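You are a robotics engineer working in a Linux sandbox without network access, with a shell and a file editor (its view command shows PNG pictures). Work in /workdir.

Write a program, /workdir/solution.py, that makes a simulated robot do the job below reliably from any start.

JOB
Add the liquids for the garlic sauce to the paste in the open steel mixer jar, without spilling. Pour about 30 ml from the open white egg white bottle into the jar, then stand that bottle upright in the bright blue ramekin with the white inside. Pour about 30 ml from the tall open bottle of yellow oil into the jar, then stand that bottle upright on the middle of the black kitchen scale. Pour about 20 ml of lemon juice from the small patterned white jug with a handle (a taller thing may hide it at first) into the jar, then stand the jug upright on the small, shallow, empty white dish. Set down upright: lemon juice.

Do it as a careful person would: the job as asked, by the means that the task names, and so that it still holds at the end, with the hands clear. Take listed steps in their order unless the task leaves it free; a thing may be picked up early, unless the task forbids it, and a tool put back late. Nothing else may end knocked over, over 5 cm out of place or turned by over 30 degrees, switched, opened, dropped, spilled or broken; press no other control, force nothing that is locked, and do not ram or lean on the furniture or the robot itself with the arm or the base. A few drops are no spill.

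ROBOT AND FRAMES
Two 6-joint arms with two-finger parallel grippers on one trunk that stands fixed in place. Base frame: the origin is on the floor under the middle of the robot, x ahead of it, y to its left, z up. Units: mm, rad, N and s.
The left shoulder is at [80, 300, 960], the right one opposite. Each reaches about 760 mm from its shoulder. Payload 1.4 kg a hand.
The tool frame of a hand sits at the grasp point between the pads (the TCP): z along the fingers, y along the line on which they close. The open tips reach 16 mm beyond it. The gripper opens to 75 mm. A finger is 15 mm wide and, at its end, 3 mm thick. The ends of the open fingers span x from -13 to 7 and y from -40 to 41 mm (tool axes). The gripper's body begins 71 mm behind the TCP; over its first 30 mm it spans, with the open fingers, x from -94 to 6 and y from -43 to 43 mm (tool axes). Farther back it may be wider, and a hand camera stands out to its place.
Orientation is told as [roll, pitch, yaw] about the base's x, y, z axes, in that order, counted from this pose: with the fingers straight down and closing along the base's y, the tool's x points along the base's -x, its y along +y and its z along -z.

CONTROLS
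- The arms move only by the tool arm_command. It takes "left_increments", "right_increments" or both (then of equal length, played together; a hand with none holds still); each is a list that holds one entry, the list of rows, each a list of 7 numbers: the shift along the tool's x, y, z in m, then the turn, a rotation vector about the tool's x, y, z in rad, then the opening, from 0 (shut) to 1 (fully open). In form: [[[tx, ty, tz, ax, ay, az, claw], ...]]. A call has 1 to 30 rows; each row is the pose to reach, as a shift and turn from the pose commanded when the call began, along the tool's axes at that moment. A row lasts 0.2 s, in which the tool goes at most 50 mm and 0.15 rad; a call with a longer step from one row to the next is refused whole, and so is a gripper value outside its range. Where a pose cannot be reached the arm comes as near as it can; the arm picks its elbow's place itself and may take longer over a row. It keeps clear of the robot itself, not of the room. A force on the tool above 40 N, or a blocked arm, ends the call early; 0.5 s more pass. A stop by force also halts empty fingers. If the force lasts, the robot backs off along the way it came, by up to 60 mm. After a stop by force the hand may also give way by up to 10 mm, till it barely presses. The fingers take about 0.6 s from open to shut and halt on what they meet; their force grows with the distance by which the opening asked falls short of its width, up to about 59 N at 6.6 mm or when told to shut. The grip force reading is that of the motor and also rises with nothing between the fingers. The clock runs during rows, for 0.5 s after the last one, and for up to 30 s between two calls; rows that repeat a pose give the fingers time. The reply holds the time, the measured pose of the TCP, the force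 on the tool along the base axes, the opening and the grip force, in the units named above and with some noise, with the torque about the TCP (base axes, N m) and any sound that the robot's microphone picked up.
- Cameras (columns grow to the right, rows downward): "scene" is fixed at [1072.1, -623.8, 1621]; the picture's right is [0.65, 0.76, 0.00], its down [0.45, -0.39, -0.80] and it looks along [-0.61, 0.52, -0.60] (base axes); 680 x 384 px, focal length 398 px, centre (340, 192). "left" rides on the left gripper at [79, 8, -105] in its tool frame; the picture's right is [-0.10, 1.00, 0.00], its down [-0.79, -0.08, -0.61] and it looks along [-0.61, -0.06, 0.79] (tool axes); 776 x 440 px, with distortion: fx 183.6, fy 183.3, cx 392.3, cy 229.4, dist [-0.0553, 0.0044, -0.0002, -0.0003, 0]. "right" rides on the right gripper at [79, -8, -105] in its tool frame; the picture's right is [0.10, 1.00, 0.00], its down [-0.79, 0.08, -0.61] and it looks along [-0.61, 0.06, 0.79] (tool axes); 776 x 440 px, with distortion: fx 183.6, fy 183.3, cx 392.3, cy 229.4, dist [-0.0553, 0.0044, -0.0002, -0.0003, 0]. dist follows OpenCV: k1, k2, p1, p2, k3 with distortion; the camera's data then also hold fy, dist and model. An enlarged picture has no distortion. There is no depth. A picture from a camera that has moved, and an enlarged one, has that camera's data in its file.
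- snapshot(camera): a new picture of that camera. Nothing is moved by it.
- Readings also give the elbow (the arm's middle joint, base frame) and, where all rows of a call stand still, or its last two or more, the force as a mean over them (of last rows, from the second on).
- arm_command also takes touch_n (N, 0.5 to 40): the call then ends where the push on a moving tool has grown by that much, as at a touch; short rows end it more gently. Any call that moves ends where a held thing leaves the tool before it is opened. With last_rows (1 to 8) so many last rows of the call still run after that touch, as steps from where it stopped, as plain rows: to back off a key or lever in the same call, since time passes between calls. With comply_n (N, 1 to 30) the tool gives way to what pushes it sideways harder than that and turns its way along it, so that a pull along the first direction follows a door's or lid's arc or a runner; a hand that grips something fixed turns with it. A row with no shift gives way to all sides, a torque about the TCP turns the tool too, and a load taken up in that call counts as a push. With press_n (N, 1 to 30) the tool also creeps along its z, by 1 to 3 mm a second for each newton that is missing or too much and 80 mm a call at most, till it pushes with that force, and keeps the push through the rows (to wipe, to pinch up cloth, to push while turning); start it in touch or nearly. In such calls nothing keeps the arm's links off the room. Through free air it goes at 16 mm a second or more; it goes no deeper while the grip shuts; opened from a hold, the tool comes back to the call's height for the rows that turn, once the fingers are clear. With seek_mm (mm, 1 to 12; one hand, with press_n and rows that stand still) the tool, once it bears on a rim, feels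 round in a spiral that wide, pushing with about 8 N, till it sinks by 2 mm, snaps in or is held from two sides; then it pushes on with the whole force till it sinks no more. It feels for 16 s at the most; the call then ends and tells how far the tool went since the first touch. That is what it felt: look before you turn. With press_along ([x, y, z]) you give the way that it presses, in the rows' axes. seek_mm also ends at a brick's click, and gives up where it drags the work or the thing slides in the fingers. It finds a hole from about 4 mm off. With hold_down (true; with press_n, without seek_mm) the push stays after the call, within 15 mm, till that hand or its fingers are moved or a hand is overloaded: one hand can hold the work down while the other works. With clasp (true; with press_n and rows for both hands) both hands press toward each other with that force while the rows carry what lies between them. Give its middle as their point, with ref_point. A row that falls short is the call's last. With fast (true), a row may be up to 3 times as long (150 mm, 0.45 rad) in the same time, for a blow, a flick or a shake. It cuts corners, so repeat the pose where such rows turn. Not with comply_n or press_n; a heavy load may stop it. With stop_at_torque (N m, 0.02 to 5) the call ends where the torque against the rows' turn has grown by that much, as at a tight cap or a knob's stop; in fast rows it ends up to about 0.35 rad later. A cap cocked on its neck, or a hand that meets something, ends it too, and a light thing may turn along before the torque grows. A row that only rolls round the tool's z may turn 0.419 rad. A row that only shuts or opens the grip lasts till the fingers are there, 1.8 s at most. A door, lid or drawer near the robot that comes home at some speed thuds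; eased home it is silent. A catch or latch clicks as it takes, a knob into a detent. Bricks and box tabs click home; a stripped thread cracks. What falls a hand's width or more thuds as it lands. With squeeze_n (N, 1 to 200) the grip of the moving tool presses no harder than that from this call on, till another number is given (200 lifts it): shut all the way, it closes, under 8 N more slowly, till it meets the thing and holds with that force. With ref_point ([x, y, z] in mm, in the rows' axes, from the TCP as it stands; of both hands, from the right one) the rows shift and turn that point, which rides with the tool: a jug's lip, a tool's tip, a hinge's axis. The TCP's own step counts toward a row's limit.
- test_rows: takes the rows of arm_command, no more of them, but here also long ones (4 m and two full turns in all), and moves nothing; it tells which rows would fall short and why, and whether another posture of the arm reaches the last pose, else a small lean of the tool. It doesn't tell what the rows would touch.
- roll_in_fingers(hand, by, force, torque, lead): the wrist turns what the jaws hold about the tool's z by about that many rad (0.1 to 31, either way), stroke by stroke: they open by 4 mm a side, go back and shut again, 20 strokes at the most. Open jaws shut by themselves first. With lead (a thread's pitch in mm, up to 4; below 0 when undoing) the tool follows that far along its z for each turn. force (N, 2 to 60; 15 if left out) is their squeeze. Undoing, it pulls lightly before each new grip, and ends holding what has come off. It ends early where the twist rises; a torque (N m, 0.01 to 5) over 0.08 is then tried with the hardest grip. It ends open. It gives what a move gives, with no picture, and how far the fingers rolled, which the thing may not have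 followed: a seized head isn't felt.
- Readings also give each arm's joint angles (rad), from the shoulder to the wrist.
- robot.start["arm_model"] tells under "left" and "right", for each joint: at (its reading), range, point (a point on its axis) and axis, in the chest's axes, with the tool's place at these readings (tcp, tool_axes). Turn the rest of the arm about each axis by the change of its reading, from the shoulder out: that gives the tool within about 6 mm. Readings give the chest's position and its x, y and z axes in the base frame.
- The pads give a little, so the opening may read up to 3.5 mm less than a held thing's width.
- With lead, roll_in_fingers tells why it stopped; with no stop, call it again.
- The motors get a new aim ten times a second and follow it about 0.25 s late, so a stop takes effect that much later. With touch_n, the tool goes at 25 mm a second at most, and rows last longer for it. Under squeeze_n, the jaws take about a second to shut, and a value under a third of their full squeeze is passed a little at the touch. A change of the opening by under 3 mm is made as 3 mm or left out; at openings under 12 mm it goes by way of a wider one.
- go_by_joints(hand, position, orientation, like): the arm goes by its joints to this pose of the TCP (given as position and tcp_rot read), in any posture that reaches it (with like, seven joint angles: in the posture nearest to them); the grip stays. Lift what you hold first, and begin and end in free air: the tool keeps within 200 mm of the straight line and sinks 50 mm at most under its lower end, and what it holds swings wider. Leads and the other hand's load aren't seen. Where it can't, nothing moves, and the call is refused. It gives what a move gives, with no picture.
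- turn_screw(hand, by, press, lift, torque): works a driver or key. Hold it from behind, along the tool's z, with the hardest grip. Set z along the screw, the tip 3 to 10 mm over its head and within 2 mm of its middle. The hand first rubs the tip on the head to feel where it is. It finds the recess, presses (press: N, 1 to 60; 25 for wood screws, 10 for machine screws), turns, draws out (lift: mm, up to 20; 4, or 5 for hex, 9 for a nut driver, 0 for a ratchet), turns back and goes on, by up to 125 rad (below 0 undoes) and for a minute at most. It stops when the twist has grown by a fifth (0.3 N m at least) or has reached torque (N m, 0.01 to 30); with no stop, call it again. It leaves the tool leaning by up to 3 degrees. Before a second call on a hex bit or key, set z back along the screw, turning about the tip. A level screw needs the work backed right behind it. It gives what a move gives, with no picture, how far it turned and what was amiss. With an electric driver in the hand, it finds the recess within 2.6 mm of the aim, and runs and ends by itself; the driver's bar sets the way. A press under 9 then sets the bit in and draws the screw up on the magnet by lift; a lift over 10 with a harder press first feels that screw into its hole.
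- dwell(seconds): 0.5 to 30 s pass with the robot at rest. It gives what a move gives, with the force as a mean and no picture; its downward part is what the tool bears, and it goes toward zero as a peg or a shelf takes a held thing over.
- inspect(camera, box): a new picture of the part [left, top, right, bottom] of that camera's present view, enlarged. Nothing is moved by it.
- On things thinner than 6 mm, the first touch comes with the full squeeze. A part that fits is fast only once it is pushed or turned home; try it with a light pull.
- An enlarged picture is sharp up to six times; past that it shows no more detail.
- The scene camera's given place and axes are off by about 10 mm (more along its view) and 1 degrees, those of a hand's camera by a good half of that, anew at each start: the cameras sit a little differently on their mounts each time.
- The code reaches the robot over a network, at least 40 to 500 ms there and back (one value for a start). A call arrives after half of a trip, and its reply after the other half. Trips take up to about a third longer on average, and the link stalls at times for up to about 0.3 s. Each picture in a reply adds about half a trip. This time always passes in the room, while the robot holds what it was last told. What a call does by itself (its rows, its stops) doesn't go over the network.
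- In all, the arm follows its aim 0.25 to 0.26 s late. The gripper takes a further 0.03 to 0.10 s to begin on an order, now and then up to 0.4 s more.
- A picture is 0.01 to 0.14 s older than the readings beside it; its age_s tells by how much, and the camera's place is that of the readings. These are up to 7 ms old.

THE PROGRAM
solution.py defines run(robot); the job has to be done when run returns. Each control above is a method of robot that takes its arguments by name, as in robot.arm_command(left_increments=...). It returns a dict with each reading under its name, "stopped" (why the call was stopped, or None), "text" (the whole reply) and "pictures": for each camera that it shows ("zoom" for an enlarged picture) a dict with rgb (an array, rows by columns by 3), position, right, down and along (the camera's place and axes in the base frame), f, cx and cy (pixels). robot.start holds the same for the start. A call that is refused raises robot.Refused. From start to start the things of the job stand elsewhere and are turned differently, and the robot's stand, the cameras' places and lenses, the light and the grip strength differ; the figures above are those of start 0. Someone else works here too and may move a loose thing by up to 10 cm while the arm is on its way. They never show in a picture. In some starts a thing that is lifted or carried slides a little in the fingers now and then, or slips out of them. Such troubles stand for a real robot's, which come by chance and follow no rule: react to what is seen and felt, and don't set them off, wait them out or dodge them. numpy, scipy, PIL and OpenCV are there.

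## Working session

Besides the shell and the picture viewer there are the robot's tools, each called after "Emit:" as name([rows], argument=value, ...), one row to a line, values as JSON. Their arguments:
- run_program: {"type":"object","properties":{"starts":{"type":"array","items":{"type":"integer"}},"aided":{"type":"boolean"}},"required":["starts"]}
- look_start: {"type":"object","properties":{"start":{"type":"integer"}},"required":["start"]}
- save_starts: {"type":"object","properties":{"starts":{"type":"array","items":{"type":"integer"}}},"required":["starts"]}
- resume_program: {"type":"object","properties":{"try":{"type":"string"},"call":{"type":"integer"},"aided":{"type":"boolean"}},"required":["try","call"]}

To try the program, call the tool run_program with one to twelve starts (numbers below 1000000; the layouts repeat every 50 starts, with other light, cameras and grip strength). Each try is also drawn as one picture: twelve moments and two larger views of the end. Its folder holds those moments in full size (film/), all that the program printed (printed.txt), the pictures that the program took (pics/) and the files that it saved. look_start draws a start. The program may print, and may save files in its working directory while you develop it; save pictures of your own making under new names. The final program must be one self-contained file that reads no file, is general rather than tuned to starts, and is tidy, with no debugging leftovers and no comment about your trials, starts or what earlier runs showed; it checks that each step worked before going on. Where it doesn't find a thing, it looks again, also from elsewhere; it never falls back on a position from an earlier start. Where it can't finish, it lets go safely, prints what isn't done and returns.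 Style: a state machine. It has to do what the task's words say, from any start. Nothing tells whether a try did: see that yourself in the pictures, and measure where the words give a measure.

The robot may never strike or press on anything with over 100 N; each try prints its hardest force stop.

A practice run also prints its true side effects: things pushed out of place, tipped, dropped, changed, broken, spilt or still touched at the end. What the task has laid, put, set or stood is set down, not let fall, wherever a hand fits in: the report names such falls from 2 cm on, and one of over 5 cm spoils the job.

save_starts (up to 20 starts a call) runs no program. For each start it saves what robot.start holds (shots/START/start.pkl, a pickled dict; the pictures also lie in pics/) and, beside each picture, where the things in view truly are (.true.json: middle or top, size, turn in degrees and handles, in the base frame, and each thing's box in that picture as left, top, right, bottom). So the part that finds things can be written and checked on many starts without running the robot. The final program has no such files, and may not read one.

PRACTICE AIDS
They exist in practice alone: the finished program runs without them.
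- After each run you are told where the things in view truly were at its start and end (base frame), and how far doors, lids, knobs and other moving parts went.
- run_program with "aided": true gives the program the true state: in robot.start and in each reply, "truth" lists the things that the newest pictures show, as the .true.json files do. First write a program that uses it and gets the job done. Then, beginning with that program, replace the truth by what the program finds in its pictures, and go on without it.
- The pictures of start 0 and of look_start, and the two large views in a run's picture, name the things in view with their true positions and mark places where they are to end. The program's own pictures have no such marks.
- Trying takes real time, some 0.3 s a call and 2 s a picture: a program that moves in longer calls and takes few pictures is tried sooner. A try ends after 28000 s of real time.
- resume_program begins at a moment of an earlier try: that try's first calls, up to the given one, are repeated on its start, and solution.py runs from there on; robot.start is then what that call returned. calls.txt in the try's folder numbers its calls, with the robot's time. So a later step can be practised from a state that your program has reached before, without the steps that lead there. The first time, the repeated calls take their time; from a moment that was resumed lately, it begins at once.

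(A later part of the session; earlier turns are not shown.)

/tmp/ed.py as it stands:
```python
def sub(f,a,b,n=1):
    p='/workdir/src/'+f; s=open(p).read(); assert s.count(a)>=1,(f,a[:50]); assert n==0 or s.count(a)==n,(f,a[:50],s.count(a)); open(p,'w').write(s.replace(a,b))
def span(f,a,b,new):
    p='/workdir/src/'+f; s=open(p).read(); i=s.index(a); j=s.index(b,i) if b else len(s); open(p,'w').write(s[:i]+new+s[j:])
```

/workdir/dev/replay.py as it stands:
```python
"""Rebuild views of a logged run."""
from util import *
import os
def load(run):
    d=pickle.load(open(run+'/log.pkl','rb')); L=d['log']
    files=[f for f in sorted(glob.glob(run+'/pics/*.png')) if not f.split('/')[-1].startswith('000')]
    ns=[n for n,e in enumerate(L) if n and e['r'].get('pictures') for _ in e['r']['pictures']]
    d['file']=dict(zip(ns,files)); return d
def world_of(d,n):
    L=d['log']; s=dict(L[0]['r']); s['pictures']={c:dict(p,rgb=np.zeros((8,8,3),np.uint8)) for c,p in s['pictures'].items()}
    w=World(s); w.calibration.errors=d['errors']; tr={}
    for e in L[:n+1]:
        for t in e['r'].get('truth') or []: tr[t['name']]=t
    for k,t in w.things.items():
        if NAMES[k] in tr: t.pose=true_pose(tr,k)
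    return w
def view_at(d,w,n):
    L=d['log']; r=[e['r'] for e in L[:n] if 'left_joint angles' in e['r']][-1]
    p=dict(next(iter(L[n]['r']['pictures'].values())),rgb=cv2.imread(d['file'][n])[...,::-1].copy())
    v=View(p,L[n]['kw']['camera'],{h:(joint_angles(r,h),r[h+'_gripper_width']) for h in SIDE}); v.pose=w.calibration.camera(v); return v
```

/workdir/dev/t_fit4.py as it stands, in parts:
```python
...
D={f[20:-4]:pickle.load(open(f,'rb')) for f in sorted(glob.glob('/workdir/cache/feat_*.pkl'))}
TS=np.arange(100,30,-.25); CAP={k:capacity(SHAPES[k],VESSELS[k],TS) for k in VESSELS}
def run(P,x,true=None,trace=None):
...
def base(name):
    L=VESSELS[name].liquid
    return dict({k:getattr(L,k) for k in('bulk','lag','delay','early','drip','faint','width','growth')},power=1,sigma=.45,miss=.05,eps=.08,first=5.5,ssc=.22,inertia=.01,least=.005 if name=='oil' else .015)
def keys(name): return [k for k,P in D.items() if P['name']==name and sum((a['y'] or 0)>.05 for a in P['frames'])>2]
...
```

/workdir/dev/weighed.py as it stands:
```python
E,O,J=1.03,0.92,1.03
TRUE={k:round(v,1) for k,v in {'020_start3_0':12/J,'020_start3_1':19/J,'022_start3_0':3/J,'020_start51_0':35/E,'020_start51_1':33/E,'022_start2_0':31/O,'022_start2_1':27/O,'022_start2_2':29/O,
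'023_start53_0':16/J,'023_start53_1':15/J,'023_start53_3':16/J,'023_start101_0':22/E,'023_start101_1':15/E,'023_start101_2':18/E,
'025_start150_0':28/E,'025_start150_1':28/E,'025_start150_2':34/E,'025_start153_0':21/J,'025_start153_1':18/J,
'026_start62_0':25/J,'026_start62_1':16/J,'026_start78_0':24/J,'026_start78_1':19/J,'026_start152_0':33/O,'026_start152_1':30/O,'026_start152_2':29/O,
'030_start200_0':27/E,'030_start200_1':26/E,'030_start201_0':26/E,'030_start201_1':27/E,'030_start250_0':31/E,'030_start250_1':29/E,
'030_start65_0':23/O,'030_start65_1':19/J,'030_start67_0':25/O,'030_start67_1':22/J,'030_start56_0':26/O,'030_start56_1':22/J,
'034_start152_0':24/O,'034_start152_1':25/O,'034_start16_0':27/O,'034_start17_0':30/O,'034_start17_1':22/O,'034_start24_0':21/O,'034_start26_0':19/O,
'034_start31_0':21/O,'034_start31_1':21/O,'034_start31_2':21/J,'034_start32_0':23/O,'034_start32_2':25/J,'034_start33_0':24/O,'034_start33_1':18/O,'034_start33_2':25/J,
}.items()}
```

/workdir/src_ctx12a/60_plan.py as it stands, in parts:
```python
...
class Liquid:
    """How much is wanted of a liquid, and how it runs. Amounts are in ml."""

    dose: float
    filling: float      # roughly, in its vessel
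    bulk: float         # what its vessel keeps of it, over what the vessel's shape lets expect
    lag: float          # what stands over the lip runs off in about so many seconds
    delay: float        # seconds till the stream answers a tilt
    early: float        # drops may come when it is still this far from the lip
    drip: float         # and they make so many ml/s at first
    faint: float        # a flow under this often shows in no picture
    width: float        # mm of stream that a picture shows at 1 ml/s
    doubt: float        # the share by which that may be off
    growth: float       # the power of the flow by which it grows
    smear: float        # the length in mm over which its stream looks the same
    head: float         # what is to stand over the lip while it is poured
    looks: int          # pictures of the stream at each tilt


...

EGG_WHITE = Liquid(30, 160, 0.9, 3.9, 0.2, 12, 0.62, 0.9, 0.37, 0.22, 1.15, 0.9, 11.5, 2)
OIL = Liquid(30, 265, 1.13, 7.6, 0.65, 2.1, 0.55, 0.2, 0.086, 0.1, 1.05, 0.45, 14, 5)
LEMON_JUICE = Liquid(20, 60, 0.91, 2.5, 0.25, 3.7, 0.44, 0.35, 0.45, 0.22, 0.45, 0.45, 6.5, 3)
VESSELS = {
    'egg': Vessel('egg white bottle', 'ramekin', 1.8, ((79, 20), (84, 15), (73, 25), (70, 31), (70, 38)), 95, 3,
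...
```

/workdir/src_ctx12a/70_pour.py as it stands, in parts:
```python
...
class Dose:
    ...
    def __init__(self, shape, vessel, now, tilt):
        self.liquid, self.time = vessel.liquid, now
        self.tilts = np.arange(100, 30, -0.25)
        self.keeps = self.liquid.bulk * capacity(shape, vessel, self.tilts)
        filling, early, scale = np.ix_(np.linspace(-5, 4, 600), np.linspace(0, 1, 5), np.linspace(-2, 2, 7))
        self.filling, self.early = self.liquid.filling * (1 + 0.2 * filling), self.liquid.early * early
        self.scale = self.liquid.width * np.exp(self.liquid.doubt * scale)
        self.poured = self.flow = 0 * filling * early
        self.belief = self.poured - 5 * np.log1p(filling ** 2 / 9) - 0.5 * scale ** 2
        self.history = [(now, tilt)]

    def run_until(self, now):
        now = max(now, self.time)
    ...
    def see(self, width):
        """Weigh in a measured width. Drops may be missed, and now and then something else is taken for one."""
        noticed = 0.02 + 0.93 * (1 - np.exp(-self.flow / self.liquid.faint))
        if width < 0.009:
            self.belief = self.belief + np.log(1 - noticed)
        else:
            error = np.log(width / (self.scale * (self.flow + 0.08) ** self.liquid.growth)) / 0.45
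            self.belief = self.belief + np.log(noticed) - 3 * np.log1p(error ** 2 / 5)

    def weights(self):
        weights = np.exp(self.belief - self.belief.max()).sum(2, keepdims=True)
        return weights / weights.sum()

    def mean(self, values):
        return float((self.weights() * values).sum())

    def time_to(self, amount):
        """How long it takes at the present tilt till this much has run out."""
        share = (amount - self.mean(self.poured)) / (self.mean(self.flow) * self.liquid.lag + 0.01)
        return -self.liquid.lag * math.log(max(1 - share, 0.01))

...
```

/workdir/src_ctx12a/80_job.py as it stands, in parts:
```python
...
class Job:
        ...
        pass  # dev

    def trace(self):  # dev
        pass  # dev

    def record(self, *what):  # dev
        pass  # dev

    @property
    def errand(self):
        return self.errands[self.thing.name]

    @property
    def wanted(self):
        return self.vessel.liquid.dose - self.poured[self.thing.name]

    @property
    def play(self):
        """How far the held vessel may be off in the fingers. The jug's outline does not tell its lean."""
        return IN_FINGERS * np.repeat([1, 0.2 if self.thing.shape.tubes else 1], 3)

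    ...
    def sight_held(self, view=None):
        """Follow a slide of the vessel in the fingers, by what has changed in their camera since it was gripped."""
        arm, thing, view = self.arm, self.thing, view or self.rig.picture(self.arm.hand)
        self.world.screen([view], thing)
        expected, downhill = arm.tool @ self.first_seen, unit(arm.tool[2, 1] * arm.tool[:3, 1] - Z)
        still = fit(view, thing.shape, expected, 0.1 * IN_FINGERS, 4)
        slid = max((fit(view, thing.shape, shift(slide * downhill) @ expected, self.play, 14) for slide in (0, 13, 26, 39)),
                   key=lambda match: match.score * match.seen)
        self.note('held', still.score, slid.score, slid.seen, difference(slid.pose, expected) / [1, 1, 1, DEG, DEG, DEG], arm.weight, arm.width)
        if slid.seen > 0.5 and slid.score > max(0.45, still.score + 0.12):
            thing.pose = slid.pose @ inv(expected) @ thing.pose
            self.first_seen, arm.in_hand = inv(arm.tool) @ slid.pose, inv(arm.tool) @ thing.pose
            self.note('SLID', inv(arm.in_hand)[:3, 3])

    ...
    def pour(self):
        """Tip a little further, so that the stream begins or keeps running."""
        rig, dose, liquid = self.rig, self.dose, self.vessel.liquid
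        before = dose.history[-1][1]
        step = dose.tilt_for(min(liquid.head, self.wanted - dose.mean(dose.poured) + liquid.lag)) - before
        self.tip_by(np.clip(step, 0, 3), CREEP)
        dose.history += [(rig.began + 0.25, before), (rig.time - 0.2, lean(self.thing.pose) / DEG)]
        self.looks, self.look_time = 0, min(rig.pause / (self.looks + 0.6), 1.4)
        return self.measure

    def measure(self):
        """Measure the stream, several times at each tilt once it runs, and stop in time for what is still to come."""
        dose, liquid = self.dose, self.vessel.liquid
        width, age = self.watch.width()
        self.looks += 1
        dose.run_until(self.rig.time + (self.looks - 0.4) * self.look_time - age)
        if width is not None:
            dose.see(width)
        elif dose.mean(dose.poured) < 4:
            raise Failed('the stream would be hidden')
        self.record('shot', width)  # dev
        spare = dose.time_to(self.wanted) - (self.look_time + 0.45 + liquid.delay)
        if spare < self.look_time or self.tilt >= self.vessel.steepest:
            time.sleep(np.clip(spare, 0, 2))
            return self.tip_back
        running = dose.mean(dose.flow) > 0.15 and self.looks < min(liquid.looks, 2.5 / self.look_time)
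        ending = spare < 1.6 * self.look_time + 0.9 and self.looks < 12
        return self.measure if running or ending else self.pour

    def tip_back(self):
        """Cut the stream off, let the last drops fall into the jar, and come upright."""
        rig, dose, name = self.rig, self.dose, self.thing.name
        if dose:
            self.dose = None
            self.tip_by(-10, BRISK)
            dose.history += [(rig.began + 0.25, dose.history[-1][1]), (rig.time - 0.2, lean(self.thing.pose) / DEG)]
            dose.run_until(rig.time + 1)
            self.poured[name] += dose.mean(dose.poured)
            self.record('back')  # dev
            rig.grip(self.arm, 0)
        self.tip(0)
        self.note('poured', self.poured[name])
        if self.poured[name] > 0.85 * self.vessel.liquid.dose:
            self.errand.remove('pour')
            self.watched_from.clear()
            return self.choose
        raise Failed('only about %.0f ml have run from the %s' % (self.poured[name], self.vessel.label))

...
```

```bash
cd /workdir/dev; cat > t_series.py <<'E'
from t_fit4 import *
name=sys.argv[1]
for k in keys(name):
    if k not in TRUE or k[:3]<sys.argv[2]: continue
    P=D[k]; F=P['frames']; j=next(i for i,a in enumerate(F) if (a['y'] or 0)>0.02 and a['tilt']>50)
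    c=np.flatnonzero(F[-1]['clear'])[[0,-1]]*.3+P['top']
    print(k,TRUE[k],'est %.1f'%run(P,base(name))[1],P['g']['camera'],'win',c.round(),'rows',F[-1]['rows'],'back %.1f'%(P['back']['began']-F[j]['at']) if P['back'] else '')
    s='';last=None
    for f in F[max(j-2,0):]:
        if f['t']!=last: s+=' | %.1fs %.1f:'%(f['at']-F[j]['at'],f['tilt']); last=f['t']
        s+=' %s'%('-' if f['y'] is None else '%.2f'%f['y'])
    print('   ',s)
E
python3 t_series.py jug 020
```

```text
020_start3_0 11.7 est 15.1 None win [20. 75.] rows 184 back 9.6
     | -2.2s 56.8: 0.00 | -1.1s 60.4: 0.00 | 0.0s 63.0: 0.46 | 1.1s 64.4: 0.47 | 2.5s 64.6: 0.30 | 3.5s 65.5: 0.81 | 4.6s 65.9: 0.88 | 5.7s 67.0: 0.41 | 7.1s 67.8: 0.60 | 8.3s 68.2: 0.64 | 9.3s 69.3: 0.52
020_start3_1 18.4 est 17.5 None win [27. 73.] rows 154 back 17.3
     | 0.0s 52.2: 0.06 | 1.0s 54.9: 0.04 | 2.1s 57.8: 0.00 | 3.2s 61.0: 0.00 | 4.3s 64.0: 0.00 | 5.5s 66.1: 0.00 | 6.7s 68.6: 0.49 | 7.9s 69.5: 0.77 | 9.0s 70.0: 0.36 | 10.1s 71.1: 0.55 | 11.2s 71.5: 0.12 | 12.4s 73.0: 0.00 | 13.5s 72.6: 1.17 | 14.6s 74.5: 0.66 | 16.0s 74.2: 0.44 | 17.1s 75.7: 0.28
023_start53_0 15.5 est 17.7 None win [25. 75.] rows 168 back 21.3
     | -2.7s 60.2: 0.00 | -1.3s 61.5: 0.00 | 0.0s 63.2: 0.29 | 1.0s 63.2: 0.70 | 2.0s 63.9: 0.06 | 3.0s 63.9: 0.38 | 4.0s 64.6: 0.85 | 5.0s 64.7: 0.38 | 6.0s 65.3: 0.29 | 7.0s 65.3: 0.31 | 7.9s 65.6: 0.59 | 8.9s 66.1: 1.81 | 10.2s 66.1: 0.45 | 11.1s 67.2: 0.25 | 12.1s 67.2: 0.00 | 13.1s 67.2: 0.00 | 14.1s 67.7: 0.04 | 15.1s 68.1: 1.05 | 16.0s 68.1: 0.92 | 17.0s 68.8: 0.31 | 18.0s 68.8: 0.64 | 19.0s 69.3: 0.46 | 20.2s 69.3: 0.00 | 21.1s 70.4: 0.94
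023_start53_1 14.6 est 15.6 None win [35. 77.] rows 141 back 21.1
     | -2.0s 67.1: 0.00 | -1.0s 68.4: 0.00 | 0.0s 69.2: 0.46 | 1.0s 69.6: 0.27 | 2.0s 69.9: 0.00 | 2.9s 70.7: 0.43 | 3.9s 70.7: 0.00 | 4.9s 71.0: 0.48 | 6.0s 71.6: 0.08 | 7.0s 71.6: 0.23 | 8.0s 71.6: 0.30 | 9.0s 72.8: 0.54 | 10.0s 72.9: 0.93 | 11.0s 72.9: 0.30 | 11.9s 73.8: 0.00 | 12.9s 73.8: 0.00 | 13.9s 73.8: 0.00 | 14.9s 74.8: 0.44 | 16.0s 74.8: 0.00 | 17.0s 75.1: 0.51 | 18.0s 75.8: 0.35 | 19.0s 75.8: 0.33 | 20.0s 76.2: 0.63 | 21.0s 76.5: 0.64
023_start53_3 15.5 est 16.5 None win [44. 64.] rows 67 back 21.7
     | -2.0s 75.0: 0.00 | -1.0s 76.1: 0.00 | 0.0s 76.9: 0.32 | 1.0s 77.8: 0.32 | 2.1s 77.8: 0.25 | 3.1s 78.6: 0.25 | 4.1s 78.9: 1.01 | 5.1s 78.9: 0.47 | 6.1s 79.8: 0.56 | 7.1s 79.8: 0.59 | 8.1s 80.5: 0.44 | 9.1s 80.8: 0.49 | 10.1s 81.0: 0.30 | 11.4s 81.7: 0.70 | 12.3s 82.0: 0.25 | 13.4s 82.3: 0.00 | 14.4s 83.3: 0.36 | 15.4s 83.3: 0.00 | 16.4s 83.5: 0.29 | 17.5s 84.5: 0.34 | 18.5s 84.4: 0.00 | 19.4s 85.3: 0.90 | 20.4s 85.6: 0.42 | 21.4s 85.6: 0.00
025_start153_0 20.4 est 20.1 None win [40. 98.] rows 192 back 10.9
     | -3.4s 61.4: 0.00 | -1.7s 64.4: 0.00 | 0.0s 67.6: 0.19 | 1.0s 68.3: 0.40 | 2.3s 69.4: 0.88 | 3.2s 70.8: 0.79 | 4.2s 71.3: 0.20 | 5.1s 72.3: 1.67 | 6.0s 73.0: 0.74 | 7.0s 73.9: 0.79 | 7.9s 74.9: 0.72 | 8.8s 75.4: 0.56 | 9.7s 76.0: 0.87 | 10.6s 76.0: 0.17
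025_start153_1 17.5 est 19.2 None win [46. 74.] rows 94 back 10.9
     | -2.9s 72.1: 0.00 | -1.3s 74.9: 0.00 | 0.0s 77.0: 0.56 | 0.9s 77.5: 0.58 | 2.2s 79.1: 0.79 | 3.1s 80.2: 1.57 | 4.0s 80.9: 0.75 | 5.2s 82.4: 1.65 | 6.2s 83.4: 1.48 | 7.4s 84.4: 0.49 | 8.7s 86.0: 0.68
026_start62_0 24.3 est 20.1 left win [54. 80.] rows 90 back 10.9
     | -3.9s 64.1: 0.00 | -1.9s 67.1: 0.00 | 0.0s 70.1: 1.78 | 1.1s 70.7: 0.34 | 2.3s 71.5: 0.40 | 3.8s 72.7: 0.81 | 5.4s 74.2: 0.73 | 6.5s 75.3: 0.30 | 7.9s 76.0: 1.03 | 9.3s 77.9: 1.48
026_start62_1 15.5 est 16.2 left win [55. 76.] rows 72 back 10.3
     | -3.7s 73.1: 0.00 | -1.9s 75.4: 0.00 | 0.0s 78.3: 0.48 | 1.7s 79.8: 0.26 | 3.2s 81.5: 1.10 | 4.7s 82.8: 1.04 | 6.4s 84.8: 0.63 | 7.9s 86.3: 1.52
026_start78_0 23.3 est 20.1 left win [52. 80.] rows 93 back 12.1
     | -5.2s 60.6: 0.00 | -2.6s 63.6: 0.00 | 0.0s 66.6: 0.34 | 2.2s 68.2: 1.08 | 4.4s 69.4: 0.47 | 6.7s 71.2: 1.07 | 8.8s 73.1: 0.48 | 11.1s 74.3: 0.58
026_start78_1 18.4 est 19.5 left win [51. 80.] rows 96 back 11.9
     | -5.3s 70.4: 0.00 | -2.7s 73.1: 0.00 | 0.0s 76.1: 0.39 | 2.2s 77.2: 0.44 | 4.4s 79.8: 0.62 | 6.6s 81.3: 0.05 | 8.8s 83.4: 0.62 | 11.0s 85.1: 0.21
030_start56_1 21.4 est 19.6 left win [ 47. 100.] rows 178 back 14.1
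     | -3.1s 61.6: 0.00 | -1.6s 63.8: 0.00 | 0.0s 65.7: 0.06 | 1.0s 66.7: 0.66 | 2.3s 67.5: 0.00 | 3.6s 68.3: 0.15 | 4.8s 69.1: 0.18 | 6.0s 69.8: 0.09 | 7.7s 71.0: 0.21 | 8.8s 71.6: 0.32 | 10.0s 72.8: 0.00 | 11.2s 73.3: 0.11 | 12.4s 74.2: 0.41 | 13.6s 74.9: 0.21
030_start65_1 18.4 est 19.6 left win [31. 64.] rows 110 back 12.4
     | -3.5s 52.8: 0.00 | -1.8s 56.0: 0.00 | 0.0s 58.8: 0.25 | 0.8s 59.9: 0.00 | 1.9s 60.8: 0.55 | 2.8s 61.1: 1.62 | 3.7s 62.2: 0.42 | 4.8s 62.9: 0.22 | 5.7s 63.4: 0.00 | 6.7s 64.2: 1.07 | 7.7s 65.1: 1.00 | 8.6s 65.1: 0.97 | 9.5s 66.4: 0.66 | 10.5s 66.4: 0.48 | 11.4s 67.8: 0.81
030_start67_1 21.4 est 20.4 left win [ 50. 100.] rows 168 back 13.9
     | -4.4s 56.1: 0.00 | -2.3s 59.2: 0.00 | 0.0s 61.7: 0.18 | 1.4s 62.9: 0.48 | 2.9s 63.5: 1.35 | 4.3s 64.6: 0.10 | 5.7s 65.5: 0.93 | 7.2s 66.6: 0.98 | 8.7s 66.8: 0.21 | 10.6s 68.6: 0.67 | 12.0s 69.3: 0.12 | 13.5s 70.1: 0.33
034_start31_2 20.4 est 20.1 left win [ 46. 106.] rows 201 back 16.4
     | -4.6s 55.7: 0.00 | -2.3s 58.6: 0.00 | 0.0s 61.8: 0.55 0.28 0.28 | 3.0s 62.9: 0.29 1.11 0.13 | 6.0s 64.3: 0.37 1.32 0.80 | 9.0s 66.3: 0.30 0.69 0.26 | 12.0s 67.2: 0.36 0.42 0.33 | 15.0s 69.2: 0.62 0.72
034_start32_2 24.3 est 19.9 left win [53. 76.] rows 78 back 15.6
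     | -3.7s 61.0: 0.00 | -1.6s 63.2: 0.00 | 0.0s 65.2: 0.20 0.33 0.14 | 2.5s 66.7: 0.30 0.12 0.53 | 4.9s 68.0: 0.61 0.52 0.17 | 7.2s 69.9: 0.56 0.57 0.62 | 9.3s 70.8: 0.36 0.43 0.26 | 11.7s 72.2: 0.40 0.44 0.28 | 14.0s 73.6: 0.59 0.80 0.67 0.06
034_start33_2 24.3 est 19.4 left win [54. 83.] rows 99 back 12.1
     | -2.6s 65.4: 0.00 | -1.3s 67.6: 0.00 | 0.0s 69.0: 0.09 1.03 0.60 | 1.2s 70.1: 0.70 0.61 0.31 | 2.4s 70.5: 0.58 0.03 1.00 | 3.7s 71.5: 0.00 0.85 0.52 | 4.9s 72.4: 0.71 0.14 0.31 | 6.1s 73.3: 0.54 0.74 0.88 | 7.3s 74.3: 0.54 1.13 0.74 | 8.6s 75.1: 0.51 0.49 0.52 | 9.8s 76.1: 0.26 0.75 0.66 | 11.3s 77.0: 0.92 0.16 0.49
```

```bash
cd /workdir/dev; cat > t_first.py <<'E'
from t_fit4 import *
import t_fit4
C=CAP['jug']; print([(t,round(float(np.interp(-t+.5,-TS,C)-np.interp(-t-.5,-TS,C)),2)) for t in range(54,90,3)])
K=[k for k in keys('jug') if k in TRUE and D[k]['frames'][-1]['tilt']<80]
for kw in({},dict(bulk=1.0),dict(bulk=1.05),dict(bulk=1.0,lag=2.0,early=4.5,faint=.28,width=.41,delay=.2),dict(bulk=.95,lag=1.9,early=4.6,faint=.28,width=.41,delay=.2)):
    x={**base('jug'),'least':.009,**kw}; E=[math.log(run(D[k],x)[1]/TRUE[k]) for k in K]
    print(kw,'%.3f %.3f'%(np.mean(E),np.std(E)),'recent %.3f %.3f'%(np.mean(E[4:]),np.std(E[4:])),[(round(D[k]['frames'][-1]['tilt']),round(100*e)) for k,e in zip(K,E)])
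C=CAP['egg']; print([(t,round(float(np.interp(-t+.5,-TS,C)-np.interp(-t-.5,-TS,C)),2)) for t in range(64,96,3)])
E
python3 t_first.py; python3 t_series.py egg 020
```

```text
[(54, 2.08), (57, 2.3), (60, 2.54), (63, 2.77), (66, 2.81), (69, 2.75), (72, 2.65), (75, 2.52), (78, 2.37), (81, 2.18), (84, 1.97), (87, 1.69)]
{} -0.036 0.135 recent -0.096 0.094 [(69, 26), (76, -5), (70, 13), (77, 6), (76, -2), (78, -19), (74, -15), (75, -9), (68, 6), (70, -5), (69, -1), (74, -20), (77, -22)]
{'bulk': 1.0} 0.055 0.135 recent -0.005 0.095 [(69, 35), (76, 4), (70, 22), (77, 16), (76, 7), (78, -10), (74, -6), (75, 1), (68, 16), (70, 4), (69, 7), (74, -11), (77, -14)]
{'bulk': 1.05} 0.103 0.136 recent 0.043 0.096 [(69, 40), (76, 8), (70, 27), (77, 20), (76, 12), (78, -5), (74, -1), (75, 6), (68, 21), (70, 9), (69, 12), (74, -6), (77, -9)]
{'bulk': 1.0, 'lag': 2.0, 'early': 4.5, 'faint': 0.28, 'width': 0.41, 'delay': 0.2} 0.065 0.133 recent 0.007 0.094 [(69, 37), (76, 6), (70, 21), (77, 13), (76, 7), (78, -7), (74, -5), (75, 2), (68, 18), (70, 6), (69, 8), (74, -11), (77, -11)]
{'bulk': 0.95, 'lag': 1.9, 'early': 4.6, 'faint': 0.28, 'width': 0.41, 'delay': 0.2} 0.017 0.133 recent -0.040 0.094 [(69, 33), (76, 2), (70, 16), (77, 8), (76, 2), (78, -12), (74, -9), (75, -4), (68, 13), (70, 1), (69, 4), (74, -16), (77, -16)]
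[(64, 2.2), (67, 2.85), (70, 3.82), (73, 5.33), (76, 7.24), (79, 8.01), (82, 8.28), (85, 8.24), (88, 7.93), (91, 7.32), (94, 6.3)]
020_start51_0 34.0 est 28.2 None win [29. 95.] rows 221 back 12.3
     | -1.8s 75.0: 0.00 | -0.9s 77.4: 0.00 | 0.0s 78.5: 0.35 | 0.9s 79.9: 1.26 | 1.8s 80.2: 0.87 | 2.7s 79.9: 0.29 | 3.8s 80.9: 0.89 | 4.5s 81.0: 1.10 | 5.6s 80.8: 0.68 | 6.3s 82.0: 0.86 | 7.3s 81.4: 0.79 | 8.2s 82.4: 0.86 | 9.3s 82.3: 1.00 | 10.1s 82.4: 0.73 | 11.0s 82.6: 0.47 | 12.2s 83.4: 1.01
020_start51_1 32.0 est 29.0 None win [30. 94.] rows 217 back 13.8
     | -1.7s 81.3: 0.00 | -0.7s 82.1: 0.00 | 0.0s 83.8: 0.69 | 0.9s 83.8: 1.08 | 1.9s 84.5: 0.69 | 2.7s 84.5: 0.91 | 3.6s 84.7: 0.52 | 4.5s 85.2: 0.84 | 5.4s 84.8: 0.41 | 6.5s 85.8: 1.13 | 7.3s 85.9: 0.71 | 8.2s 85.9: 0.59 | 9.2s 86.3: 1.00 | 10.0s 86.5: 0.37 | 10.9s 86.6: 0.43 | 11.9s 87.3: 0.77 | 12.7s 86.8: 0.79 | 13.6s 87.5: 1.07
023_start101_0 21.4 est 25.2 None win [37. 92.] rows 182 back 19.7
     | -2.5s 77.9: 0.00 | -1.1s 78.6: 0.00 | 0.0s 79.5: 0.61 | 1.2s 79.4: 0.44 | 2.4s 79.7: 0.58 | 3.6s 79.7: 0.51 | 4.8s 80.0: 1.02 | 6.0s 80.5: 0.54 | 7.2s 80.5: 0.66 | 8.6s 80.5: 0.00 | 9.7s 81.0: 0.52 | 10.9s 81.1: 0.38 | 12.1s 81.1: 0.36 | 13.3s 81.6: 0.96 | 14.5s 81.6: 0.00 | 15.7s 81.6: 0.00 | 16.9s 82.1: 0.63 | 18.1s 82.1: 0.00 | 19.3s 82.6: 0.97
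023_start101_1 14.6 est 14.6 None win [28. 93.] rows 218 back 21.0
     | -2.4s 80.1: 0.00 | -1.2s 80.8: 0.00 | 0.0s 81.3: 0.19 | 1.2s 81.4: 0.39 | 2.4s 81.7: 0.09 | 3.6s 82.2: 0.15 | 4.8s 82.2: 0.02 | 6.0s 82.2: 0.20 | 7.2s 82.5: 0.13 | 8.5s 82.6: 0.00 | 9.7s 82.9: 0.18 | 10.9s 82.9: 0.00 | 12.1s 83.2: 0.30 | 13.3s 83.4: 0.14 | 14.5s 83.5: 0.00 | 15.7s 83.9: 0.29 | 16.9s 83.9: 0.00 | 18.2s 84.3: 0.46 | 19.4s 84.3: 0.00 | 20.6s 84.7: 0.79
023_start101_2 17.5 est 19.4 None win [28. 94.] rows 222 back 22.6
     | -2.5s 81.3: 0.00 | -1.2s 81.7: 0.00 | 0.0s 82.7: 0.18 | 1.5s 82.7: 0.31 | 2.6s 83.2: 0.15 | 3.9s 83.2: 0.10 | 5.1s 83.2: 0.00 | 6.3s 83.6: 0.33 | 7.5s 83.6: 0.00 | 8.7s 84.0: 0.48 | 10.2s 84.1: 0.22 | 11.3s 84.1: 0.00 | 12.5s 84.6: 0.20 | 13.8s 84.6: 0.00 | 15.0s 84.6: 0.00 | 16.2s 85.1: 0.34 | 17.3s 85.0: 0.00 | 18.6s 85.6: 0.45 | 19.8s 85.6: 0.00 | 21.0s 85.6: 0.60 | 22.2s 86.3: 0.70
025_start150_0 27.2 est 28.9 None win [49. 82.] rows 113 back 13.1
     | -3.8s 72.0: 0.00 | -1.9s 75.2: 0.00 | 0.0s 77.6: 0.38 | 1.1s 78.7: 0.85 | 2.1s 79.1: 0.90 | 3.2s 79.1: 0.32 | 4.3s 80.0: 1.00 | 5.4s 80.4: 1.59 | 6.5s 80.9: 0.34 | 7.5s 81.3: 1.24 | 8.6s 81.6: 1.26 | 9.7s 81.7: 0.79 | 10.8s 81.7: 0.41 | 11.9s 81.7: 0.00
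025_start150_1 27.2 est 28.6 None win [45. 76.] rows 107 back 12.4
     | -3.0s 78.0: 0.00 | -1.7s 79.8: 0.00 | 0.0s 81.9: 0.91 | 1.1s 81.9: 0.00 | 2.0s 82.9: 1.64 | 3.2s 82.9: 0.00 | 4.3s 83.9: 1.84 | 5.4s 83.9: 1.36 | 6.5s 84.4: 1.52 | 7.6s 84.8: 1.52 | 8.5s 85.5: 1.81 | 9.7s 85.5: 1.59 | 10.9s 85.5: 0.00
025_start150_2 33.0 est 28.7 None win [67. 91.] rows 82 back 12.4
     | -3.0s 83.0: 0.00 | -1.5s 84.2: 0.00 | 0.0s 85.9: 0.33 | 1.1s 86.9: 0.82 | 2.0s 86.9: 0.00 | 3.2s 88.4: 1.80 | 4.3s 88.4: 1.35 | 5.4s 88.9: 1.49 | 6.5s 89.1: 1.48 | 7.6s 89.9: 1.43 | 8.7s 89.9: 1.12 | 9.8s 90.7: 1.58 | 10.8s 90.7: 1.30 | 11.9s 90.7: 0.00
030_start200_0 26.2 est 29.0 left win [51. 96.] rows 152 back 17.7
     | -3.4s 77.0: 0.00 | -1.5s 78.1: 0.00 | 0.0s 79.4: 0.12 | 1.4s 79.9: 0.77 | 2.8s 80.2: 0.73 | 4.2s 80.6: 0.71 | 5.7s 80.6: 0.66 | 7.1s 82.0: 1.00 | 8.5s 82.0: 0.97 | 10.0s 82.0: 0.00 | 11.5s 82.6: 0.82 | 13.0s 82.6: 0.63 | 14.4s 83.3: 0.72 | 15.8s 83.3: 0.00
030_start200_1 25.2 est 28.3 left win [59. 96.] rows 125 back 19.0
     | -2.8s 80.1: 0.00 | -1.4s 80.9: 0.00 | 0.0s 81.7: 0.20 | 1.4s 82.7: 0.15 | 2.8s 82.8: 0.00 | 4.3s 83.9: 1.42 | 5.8s 83.9: 0.00 | 7.2s 84.5: 1.09 | 8.7s 84.5: 0.00 | 10.1s 85.5: 1.31 | 11.5s 85.5: 0.00 | 12.9s 85.7: 0.83 | 14.4s 86.4: 1.31 | 15.8s 86.4: 0.00 | 17.3s 87.1: 1.60
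030_start201_0 25.2 est 28.4 left win [45. 96.] rows 172 back 20.4
     | -4.6s 69.9: 0.00 | -2.1s 73.1: 0.00 | 0.0s 74.8: 0.29 | 1.7s 75.2: 0.00 | 3.6s 76.0: 0.35 | 5.2s 76.4: 0.03 | 6.9s 77.1: 0.37 | 8.6s 77.5: 0.46 | 10.4s 77.9: 0.66 | 12.1s 78.7: 0.93 | 14.0s 78.7: 0.35 | 15.6s 79.3: 0.61 | 17.4s 79.4: 0.00 | 19.1s 79.8: 0.26
030_start201_1 26.2 est 27.3 left win [46. 95.] rows 164 back 24.1
     | -3.7s 76.0: 0.00 | -1.5s 77.4: 0.00 | 0.0s 78.6: 0.53 | 1.9s 78.6: 0.17 | 3.5s 79.5: 0.16 | 5.2s 79.5: 0.00 | 6.9s 80.3: 0.22 | 8.8s 81.0: 0.58 | 10.5s 81.0: 0.00 | 12.3s 81.8: 1.48 | 14.1s 81.8: 0.00 | 15.8s 82.5: 1.01 | 17.5s 83.2: 1.22 | 19.3s 83.3: 0.00 | 20.9s 83.4: 1.21 | 22.6s 83.8: 1.16
030_start250_0 30.1 est 29.4 left win [39. 80.] rows 138 back 16.4
     | -4.0s 66.4: 0.00 | -2.0s 69.4: 0.00 | 0.0s 72.2: 0.15 | 1.0s 73.6: 1.13 | 2.1s 73.6: 0.00 | 3.4s 73.8: 0.83 | 4.6s 74.5: 0.97 | 5.8s 74.8: 0.79 | 7.0s 75.4: 1.06 | 8.0s 75.5: 1.00 | 9.2s 75.9: 0.82 | 10.4s 76.7: 1.21 | 11.5s 76.8: 0.00 | 12.7s 76.8: 0.00 | 13.7s 77.7: 1.15 | 15.0s 77.7: 0.00
030_start250_1 28.2 est 29.5 left win [61. 93.] rows 107 back 15.9
     | -2.6s 75.7: 0.00 | -1.4s 76.6: 0.00 | 0.0s 78.1: 0.81 | 1.1s 78.1: 0.40 | 2.3s 78.4: 0.37 | 3.4s 78.6: 0.41 | 4.7s 79.7: 1.20 | 5.7s 79.7: 1.05 | 6.8s 79.7: 0.52 | 8.1s 80.1: 0.79 | 9.1s 80.5: 0.68 | 10.3s 80.8: 0.00 | 11.5s 80.8: 0.00 | 12.6s 81.9: 1.30 | 13.8s 81.9: 1.12 | 15.0s 81.9: 0.00
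```

```bash
cd /workdir/dev; cat t_gauge.py
```

```text
from replay import *
import sys,glob,os
def pours(run,book='extra'):
    d=load(run); out=[]
    for e in d.get(book) or []:
        if e['kind']=='gauge': out.append(dict(g=e,shots=[],back=None,run=run,d=d,name=e['name']))
        elif e['kind']=='shot': out[-1]['shots'].append(e)
        else: out[-1]['back']=e
    return out
def view_of(d,e):
    P=e['pose']
    return View(dict(rgb=cv2.imread(d['file'][e['n']])[...,::-1].copy(),f=e['focal'][0],cx=e['centre'][0],cy=e['centre'][1],right=P[:3,0],down=P[:3,1],along=P[:3,2],position=P[:3,3]),'left',{})
def regauge(p,ims=None):
    g=Gauge(view_of(p['d'],p['g']),p['g']['jar'],p['g']['lip'],VESSELS[p['name']].liquid); out=[]
    for e in p['shots']:
        v=view_of(p['d'],e); f=g.width(v,e['parts']); out.append(dict(flow=f,rows=g.rows,**{a:e[a] for a in('tilt','t','began','pause','age','n')}))
        if ims is not None and f is not None:
            im=np.clip(128+g.sharp*1200,0,255).astype(np.uint8); im=np.dstack([im]*3); im[~(g.free&g.mouth)]//=np.array([1,1,2],np.uint8); im[g.shown[1]>0,2]=255
            im=np.vstack([remap(v.rgb,g.pixels)[...,::-1],im])[:,45:195].copy(); cv2.putText(im,f"{e['tilt']:.1f} {f:.1f}",(2,14),0,0.5,(0,255,255),1); ims.append(im)
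    return out
if __name__=='__main__':
    if sys.argv[1]=='cache':
        for r in sorted(glob.glob('../runs/'+sys.argv[2]+'*')):
            if not os.path.exists(r+'/log.pkl'): continue
            for k,p in enumerate(pours(r)):
                if p['shots']: pickle.dump(dict(name=p['name'],frames=regauge(p),back=p['back'],g={a:p['g'][a] for a in('t','tilt')}),open(f'/workdir/cache/{r[8:]}_{k}.pkl','wb'))
    else:
        ims=[]
        for a in sys.argv[3:]:
            r,k,sl=a.split(','); p=pours('../runs/'+r,'extra2' if k[0]=='s' else 'extra')[int(k.strip('s'))]; i=[]; regauge(p,i); ims+=eval('i[%s]'%sl)
        mont(ims,int(sys.argv[1]),out='../pics/a.png',scale=float(sys.argv[2]))
```

```bash
cd /workdir/dev; python3 t_gauge.py 11 1.0 030_start200,1,-11:
```

```text
(no output)
```

View /workdir/pics/a.png

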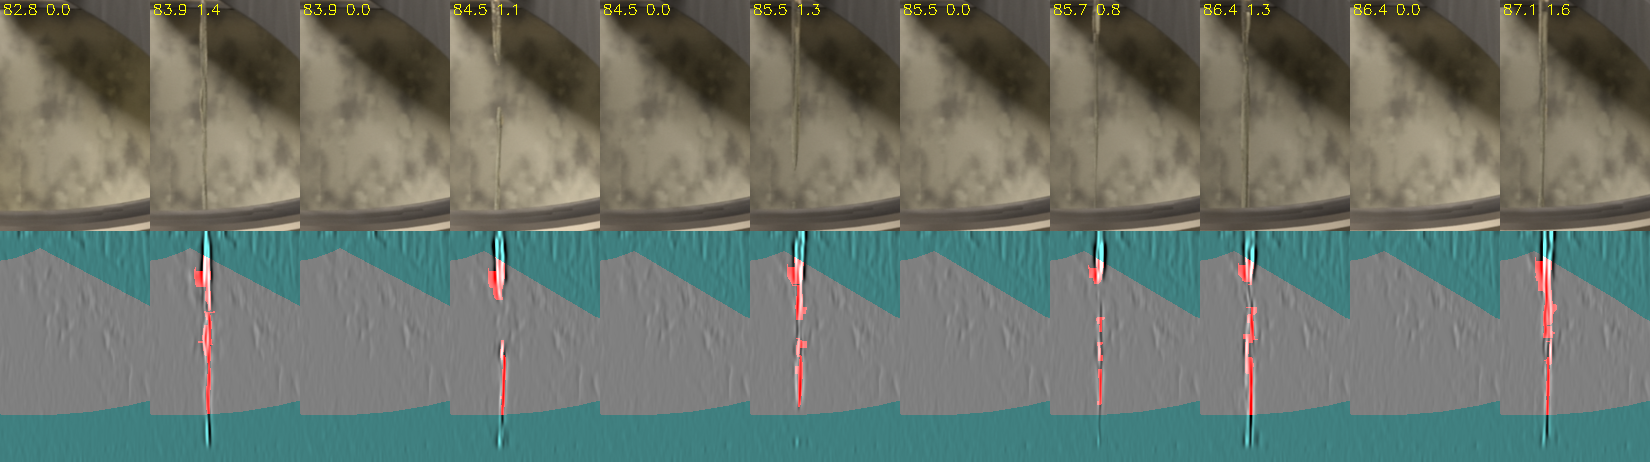

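```bash
cd /workdir/dev; F=bulk,lag,delay,early,drip,faint,width,growth,sigma,first,eps; time python3 t_fit4.py egg "least=.009" $F | tail -3;  time python3 t_fit4.py egg "least=.009,lag=0.9,faint=.6,growth=.6,width=.55" $F | tail -3
```

```text
egg {'bulk': 0.92, 'lag': 4.13, 'delay': 0.19, 'early': 12.32, 'drip': 0.64, 'faint': 0.95, 'width': 0.39, 'growth': 1.13, 'power': 1, 'sigma': 0.3, 'miss': 0.05, 'eps': 0.05, 'first': 7.32, 'ssc': 0.22, 'inertia': 0.01, 'least': 0.01}
  020.51_0 34.0 28.3+-2.6;  020.51_1 32.0 29.2+-2.6;  022.100_0  16.9+-1.6;  023.101_0 21.4 25.1+-2.2;  023.101_1 14.6 14.6+-1.2;  023.101_2 17.5 19.7+-0.9;  023.5_0  23.0+-1.5;  025.150_0 27.2 29.1+-2.2;  025.150_1 27.2 28.8+-2.8;  025.150_2 33.0 28.4+-2.1;  025.61_0  29.0+-2.6;  025.8_0  28.0+-2.3;  026.25_0  29.3+-2.5;  027.14_0  29.6+-2.3;  027.15_0  29.6+-2.5;  027.16_0  30.1+-2.6;  027.17_0  28.9+-1.8;  027.18_0  28.8+-2.4;  027.20_0  29.7+-3.5;  027.21_0  29.3+-3.0;  027.4_0  28.8+-1.5;  030.200_0 26.2 28.9+-3.0;  030.200_1 25.2 28.6+-1.8;  030.201_0 25.2 28.4+-4.0;  030.201_1 26.2 26.4+-1.2;  030.24_0  28.3+-1.8;  030.250_0 30.1 29.5+-2.4;  030.250_1 28.2 29.2+-1.9;  030.26_0  29.4+-1.8;
   ll -486.7 bias 0.024 sd 0.102
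egg {'bulk': 0.89, 'lag': 1.1, 'delay': 0.15, 'early': 13.82, 'drip': 0.66, 'faint': 0.79, 'width': 0.52, 'growth': 0.5, 'power': 1, 'sigma': 0.35, 'miss': 0.05, 'eps': 0.06, 'first': 41.55, 'ssc': 0.22, 'inertia': 0.01, 'least': 0.01}
  020.51_0 34.0 29.3+-2.8;  020.51_1 32.0 30.7+-3.2;  022.100_0  17.9+-2.2;  023.101_0 21.4 25.4+-3.1;  023.101_1 14.6 16.0+-1.4;  023.101_2 17.5 18.4+-2.8;  023.5_0  24.4+-3.5;  025.150_0 27.2 28.0+-3.2;  025.150_1 27.2 27.8+-3.2;  025.150_2 33.0 28.5+-2.7;  025.61_0  31.3+-4.9;  025.8_0  30.7+-4.6;  026.25_0  30.7+-3.5;  027.14_0  29.3+-3.7;  027.15_0  30.7+-3.8;  027.16_0  29.0+-2.7;  027.17_0  29.6+-2.0;  027.18_0  28.5+-2.2;  027.20_0  27.9+-3.0;  027.21_0  28.8+-3.8;  027.4_0  29.1+-2.8;  030.200_0 26.2 28.5+-3.1;  030.200_1 25.2 29.2+-3.2;  030.201_0 25.2 27.3+-3.4;  030.201_1 26.2 28.8+-2.9;  030.24_0  25.3+-4.6;  030.250_0 30.1 30.3+-2.9;  030.250_1 28.2 30.5+-3.5;  030.26_0  29.0+-2.3;
   ll -504.4 bias 0.037 sd 0.092
real	0m40.172s
user	1m17.776s
sys	0m0.128s

real	0m25.783s
user	0m49.521s
sys	0m0.116s
```

```bash
cd /workdir/dev; time python3 t_fit4.py oil "ssc=.1,least=.009,lag=11,growth=1.4,width=.072" bulk,lag,delay,early,drip,faint,width,growth | tail -3
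```

```text
oil {'bulk': 1.05, 'lag': 9.91, 'delay': 0.48, 'early': 2.67, 'drip': 0.42, 'faint': 0.26, 'width': 0.07, 'growth': 1.37, 'power': 1, 'sigma': 0.45, 'miss': 0.05, 'eps': 0.08, 'first': 5.5, 'ssc': 0.1, 'inertia': 0.01, 'least': 0.01}
  022.2_0 33.7 32.9+-1.9;  022.2_1 29.3 29.0+-2.0;  022.2_2 31.5 30.5+-2.2;  023.5_1  29.4+-2.3;  025.61_1  25.7+-1.9;  025.8_1  33.0+-3.8;  026.152_0 35.9 28.5+-3.3;  026.152_1 32.6 32.7+-3.6;  026.152_2 31.5 26.6+-3.6;  026.25_1  22.4+-2.7;  027.14_1  27.3+-2.8;  027.15_1  28.7+-1.6;  027.16_1  34.9+-4.1;  027.17_1  24.8+-1.9;  027.18_1  24.3+-2.6;  027.20_1  26.5+-2.4;  027.21_1  33.5+-3.8;  027.4_1  29.6+-2.5;  030.24_1  28.5+-2.5;  030.26_1  25.4+-2.2;  030.56_0 28.3 28.3+-2.4;  030.65_0 25.0 26.8+-1.3;  030.67_0 27.2 22.4+-2.2;  034.152_0 26.1 28.5+-2.1;  034.152_1 27.2 28.8+-3.2;  034.16_0 29.3 26.8+-1.3;  034.17_0 32.6 28.8+-1.0;  034.17_1 23.9 24.6+-1.6;  034.24_0 22.8 24.2+-2.3;  034.26_0 20.7 25.2+-1.0;  034.31_0 22.8 22.9+-2.1;  034.31_1 22.8 23.3+-1.4;  034.32_0 25.0 27.8+-1.9;  034.33_0 26.1 26.9+-2.2;  034.33_1 19.6 25.4+-1.6;
   ll -1096.3 bias 0.003 sd 0.116
real	0m31.251s
user	0m54.577s
sys	0m0.168s
```

```bash
cd /workdir/dev; cat > t_blend.py <<'E'
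from t_fit4 import *
K=[k for k in keys('oil') if k in TRUE]; Y=np.array([TRUE[k] for k in K]); N=np.array([sum(bool(f['y']) for f in D[k]['frames']) for k in K]); w=1/(.07**2+.25/N)
def sc(e): 
    e=np.log(e/Y); b=np.average(e,weights=w); return '%.3f %.3f'%(b,np.sqrt(np.average((e-b)**2,weights=w))), (100*(e)).round().astype(int)
np.set_printoptions(linewidth=200)
def direct(k,x):
    P=D[k]; F=[f for f in P['frames'] if f['y'] is not None]; t=np.array([f['at'] for f in F]); y=np.array([f['y'] for f in F])
    q=(y/x['width'])**(1/x['growth']); return (q[1:]*np.diff(t)).sum()+q[-4:].mean()*(P['back']['began']+0.75-t[-1])
for wd,gr in((.068,1.37),(.072,1.37),(.076,1.37),(.076,1.25),(.08,1.25)):
    x={**base('oil'),**dict(bulk=1.05,lag=9.9,delay=.48,early=2.7,drip=.42,faint=.26,width=wd,growth=gr,ssc=.1,least=.009)}
    M=np.array([run(D[k],x)[1] for k in K]); G=np.array([direct(k,x) for k in K])
    print(wd,gr,'model',*sc(M)); print('   direct',*sc(G)); print('   blend',*sc((M+G)/2)); print('   blend.7',*sc((.3*M+.7*G)))
E
python3 t_blend.py
```

```text
0.068 1.37 model 0.047 0.113 [ -1   1  -1 -21   2 -15   2   8 -17  10   9  -8 -12   5  10  21   3   3  13   5  28]
   direct 0.145 0.101 [ 6 16 24  9 41 27 -1  8 14 29 24  0 -1 19  7 11 26 17 21 10 27]
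   blend 0.098 0.091 [ 2  9 12 -5 24  8  1  8 -1 20 17 -4 -6 12  9 16 15 10 17  8 27]
   blend.7 0.118 0.091 [ 4 12 17  1 31 16  0  8  5 24 19 -2 -4 15  8 14 20 13 18  8 27]
0.072 1.37 model 0.028 0.113 [ -2  -1  -3 -23   0 -17   0   7 -20   9   5  -9 -12   3   6  20   0   2  11   2  26]
   direct 0.103 0.101 [ 2 12 20  5 37 23 -5  4  9 25 19 -4 -5 15  3  7 22 13 17  5 23]
   blend 0.068 0.090 [ 0  6  9 -8 20  5 -2  5 -4 17 13 -6 -9  9  4 14 12  8 14  4 24]
   blend.7 0.082 0.091 [ 0  8 13 -3 27 13 -3  5  2 20 15 -5 -7 11  4 11 16 10 15  5 24]
0.076 1.37 model 0.010 0.113 [ -4  -2  -6 -26  -2 -19  -2   6 -22   7   3 -10 -13   2   3  19  -2   1   9  -1  24]
   direct 0.064 0.101 [-2  8 16  1 33 19 -9  0  5 21 15 -8 -9 11 -1  3 18  9 13  2 19]
   blend 0.039 0.090 [ -3   3   6 -11  17   2  -5   3  -7  14   9  -9 -11   6   1  11   8   5  11   0  22]
   blend.7 0.049 0.090 [ -3   5  10  -6  24   9  -7   2  -2  17  12  -8 -10   8   0   8  12   7  11   1  20]
0.076 1.25 model 0.014 0.113 [ -3  -2  -5 -24   0 -17  -1   6 -22   7   2 -11 -13   2   4  19  -2   1   9   0  25]
   direct 0.105 0.101 [ 3 13 21  7 40 27 -6  4  8 23 19 -3 -5 16  2  7 21 12 15  8 22]
   blend 0.063 0.089 [ 0  6  9 -7 22  8 -4  5 -6 15 11 -7 -9  9  3 13 10  7 12  4 23]
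   blend.7 0.080 0.090 [ 1  9 14 -1 30 16 -5  5  0 18 14 -6 -7 12  3 11 15  9 14  5 23]
0.08 1.25 model -0.002 0.114 [ -4  -3  -8 -26  -2 -18  -3   6 -24   6   0 -11 -13   1   1  18  -4   0   7  -4  23]
   direct 0.064 0.101 [ -1   9  17   3  36  23 -10   0   4  19  15  -8  -9  12  -2   3  17   8  11   3  18]
   blend 0.033 0.089 [ -2   3   6 -11  19   5  -7   3  -9  13   8  -9 -11   7   0  11   7   4   9   0  21]
   blend.7 0.046 0.089 [ -2   5  10  -5  26  12  -8   2  -4  15  11  -9 -10   9  -1   8  11   6  10   1  20]
```

```bash
cd /workdir/dev; cp -r ../src ../src_ctx12b; python3 - <<'E'
from ed import *
sub('80_job.py',"for slide in (0, 13, 26, 39)),","for slide in range(0, 66, 13)),")
sub('80_job.py',"max(0.45, still.score + 0.12)","max(0.28, still.score + 0.12)")
sub('60_plan.py',"""    growth: float       # the power of the flow by which it grows
""","""    growth: float       # the power of the flow by which it grows
    trust: float        # how far the plain sum of the gauged flow counts beside what the tilts let expect
""")
span('60_plan.py',"EGG_WHITE = Liquid(","VESSELS = {","""EGG_WHITE = Liquid(30, 160, 0.87, 3.9, 0.2, 12, 0.62, 0.9, 0.37, 0.22, 1.15, 0, 0.9, 11.5, 1)
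OIL = Liquid(30, 265, 1.05, 9.9, 0.48, 2.7, 0.42, 0.26, 0.081, 0.1, 1.37, 0.5, 0.45, 16, 5)
LEMON_JUICE = Liquid(20, 60, 0.99, 2.3, 0.22, 4.2, 0.44, 0.3, 0.43, 0.22, 0.45, 0, 0.45, 6.5, 3)
""")
sub('70_pour.py',"""        self.history = [(now, tilt)]
""","""        self.history = [(now, tilt)]
        self.gauged, self.gauged_at, self.surplus = 0.0, now, 0.0
""")
sub('70_pour.py',"""            self.belief = self.belief + np.log(noticed) - 3 * np.log1p(error ** 2 / 5)
""","""            self.belief = self.belief + np.log(noticed) - 3 * np.log1p(error ** 2 / 5)
        self.gauged += (self.time - self.gauged_at) * (width / self.liquid.width) ** (1 / self.liquid.growth)
        self.gauged_at, expected = self.time, self.mean(self.poured)
        self.surplus = self.liquid.trust * np.clip(self.gauged - expected, -0.4 * expected, 0.6 * expected)
""")
sub('70_pour.py',"""    def time_to(self, amount):""","""    @property
    def amount(self):
        return self.mean(self.poured) + self.surplus

    def time_to(self, amount):""")
sub('70_pour.py',"(amount - self.mean(self.poured)) /","(amount - self.amount) /")
sub('80_job.py',"self.wanted - dose.mean(dose.poured) + liquid.lag","self.wanted - dose.amount + liquid.lag")
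sub('80_job.py',"elif dose.mean(dose.poured) < 4:","elif dose.amount < 4:")
sub('80_job.py',"self.poured[name] += dose.mean(dose.poured)","self.poured[name] += dose.amount")
E
cat ed.py; grep -n "VESSELS = {" -B5 -A2 ../src/60_plan.py; python3 build.py; sed -i 's/return S\[.p.\],d.mean(d.poured)/return S["p"],d.amount/' t_fake.py; time python3 t_fake.py oil,jug,egg "[{}]"
```

```text
def sub(f,a,b,n=1):
    p='/workdir/src/'+f; s=open(p).read(); assert s.count(a)>=1,(f,a[:50]); assert n==0 or s.count(a)==n,(f,a[:50],s.count(a)); open(p,'w').write(s.replace(a,b))
def span(f,a,b,new):
    p='/workdir/src/'+f; s=open(p).read(); i=s.index(a); j=s.index(b,i) if b else len(s); open(p,'w').write(s[:i]+new+s[j:])
48-
49-
50-EGG_WHITE = Liquid(30, 160, 0.87, 3.9, 0.2, 12, 0.62, 0.9, 0.37, 0.22, 1.15, 0, 0.9, 11.5, 1)
51-OIL = Liquid(30, 265, 1.05, 9.9, 0.48, 2.7, 0.42, 0.26, 0.081, 0.1, 1.37, 0.5, 0.45, 16, 5)
52-LEMON_JUICE = Liquid(20, 60, 0.99, 2.3, 0.22, 4.2, 0.44, 0.3, 0.43, 0.22, 0.45, 0, 0.45, 6.5, 3)
53:VESSELS = {
54-    'egg': Vessel('egg white bottle', 'ramekin', 1.8, ((79, 20), (84, 15), (73, 25), (70, 31), (70, 38)), 95, 3,
55-                  (13, 138), -12, 20, (70, 60, 80, 50, 90), 20, 52, 96, 1.5, EGG_WHITE),
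oil {} 0.06 true 29.1 2.5 20.0 34.0 est 29.9 0.1 peak 2.2 4.1 n,t [77. 44.]
oil {} 0.2 true 28.7 2.9 23.0 37.0 est 30.0 0.7 peak 2.1 3.7 n,t [54. 51.]
oil {} 0.65 true 27.3 3.1 21.0 35.0 est 30.6 1.3 peak 2.0 3.5 n,t [27. 60.]
jug {} 0.06 true 20.3 2.2 15.0 27.0 est 19.9 0.1 peak 2.3 3.6 n,t [34. 26.]
jug {} 0.2 true 19.9 2.4 16.0 25.0 est 20.0 0.2 peak 2.1 3.8 n,t [24. 31.]
jug {} 0.65 true 19.9 2.3 15.0 25.0 est 20.4 0.4 peak 2.3 3.6 n,t [18. 43.]
egg {} 0.06 true 31.5 3.4 25.0 40.0 est 30.0 0.2 peak 3.1 8.0 n,t [26. 31.]
egg {} 0.2 true 29.2 4.0 21.0 41.0 est 29.9 0.2 peak 2.8 4.8 n,t [21. 35.]
egg {} 0.65 true 29.3 3.5 22.0 41.0 est 29.8 0.1 peak 2.3 3.3 n,t [16. 50.]
real	0m19.499s
user	0m19.072s
sys	0m0.360s
```

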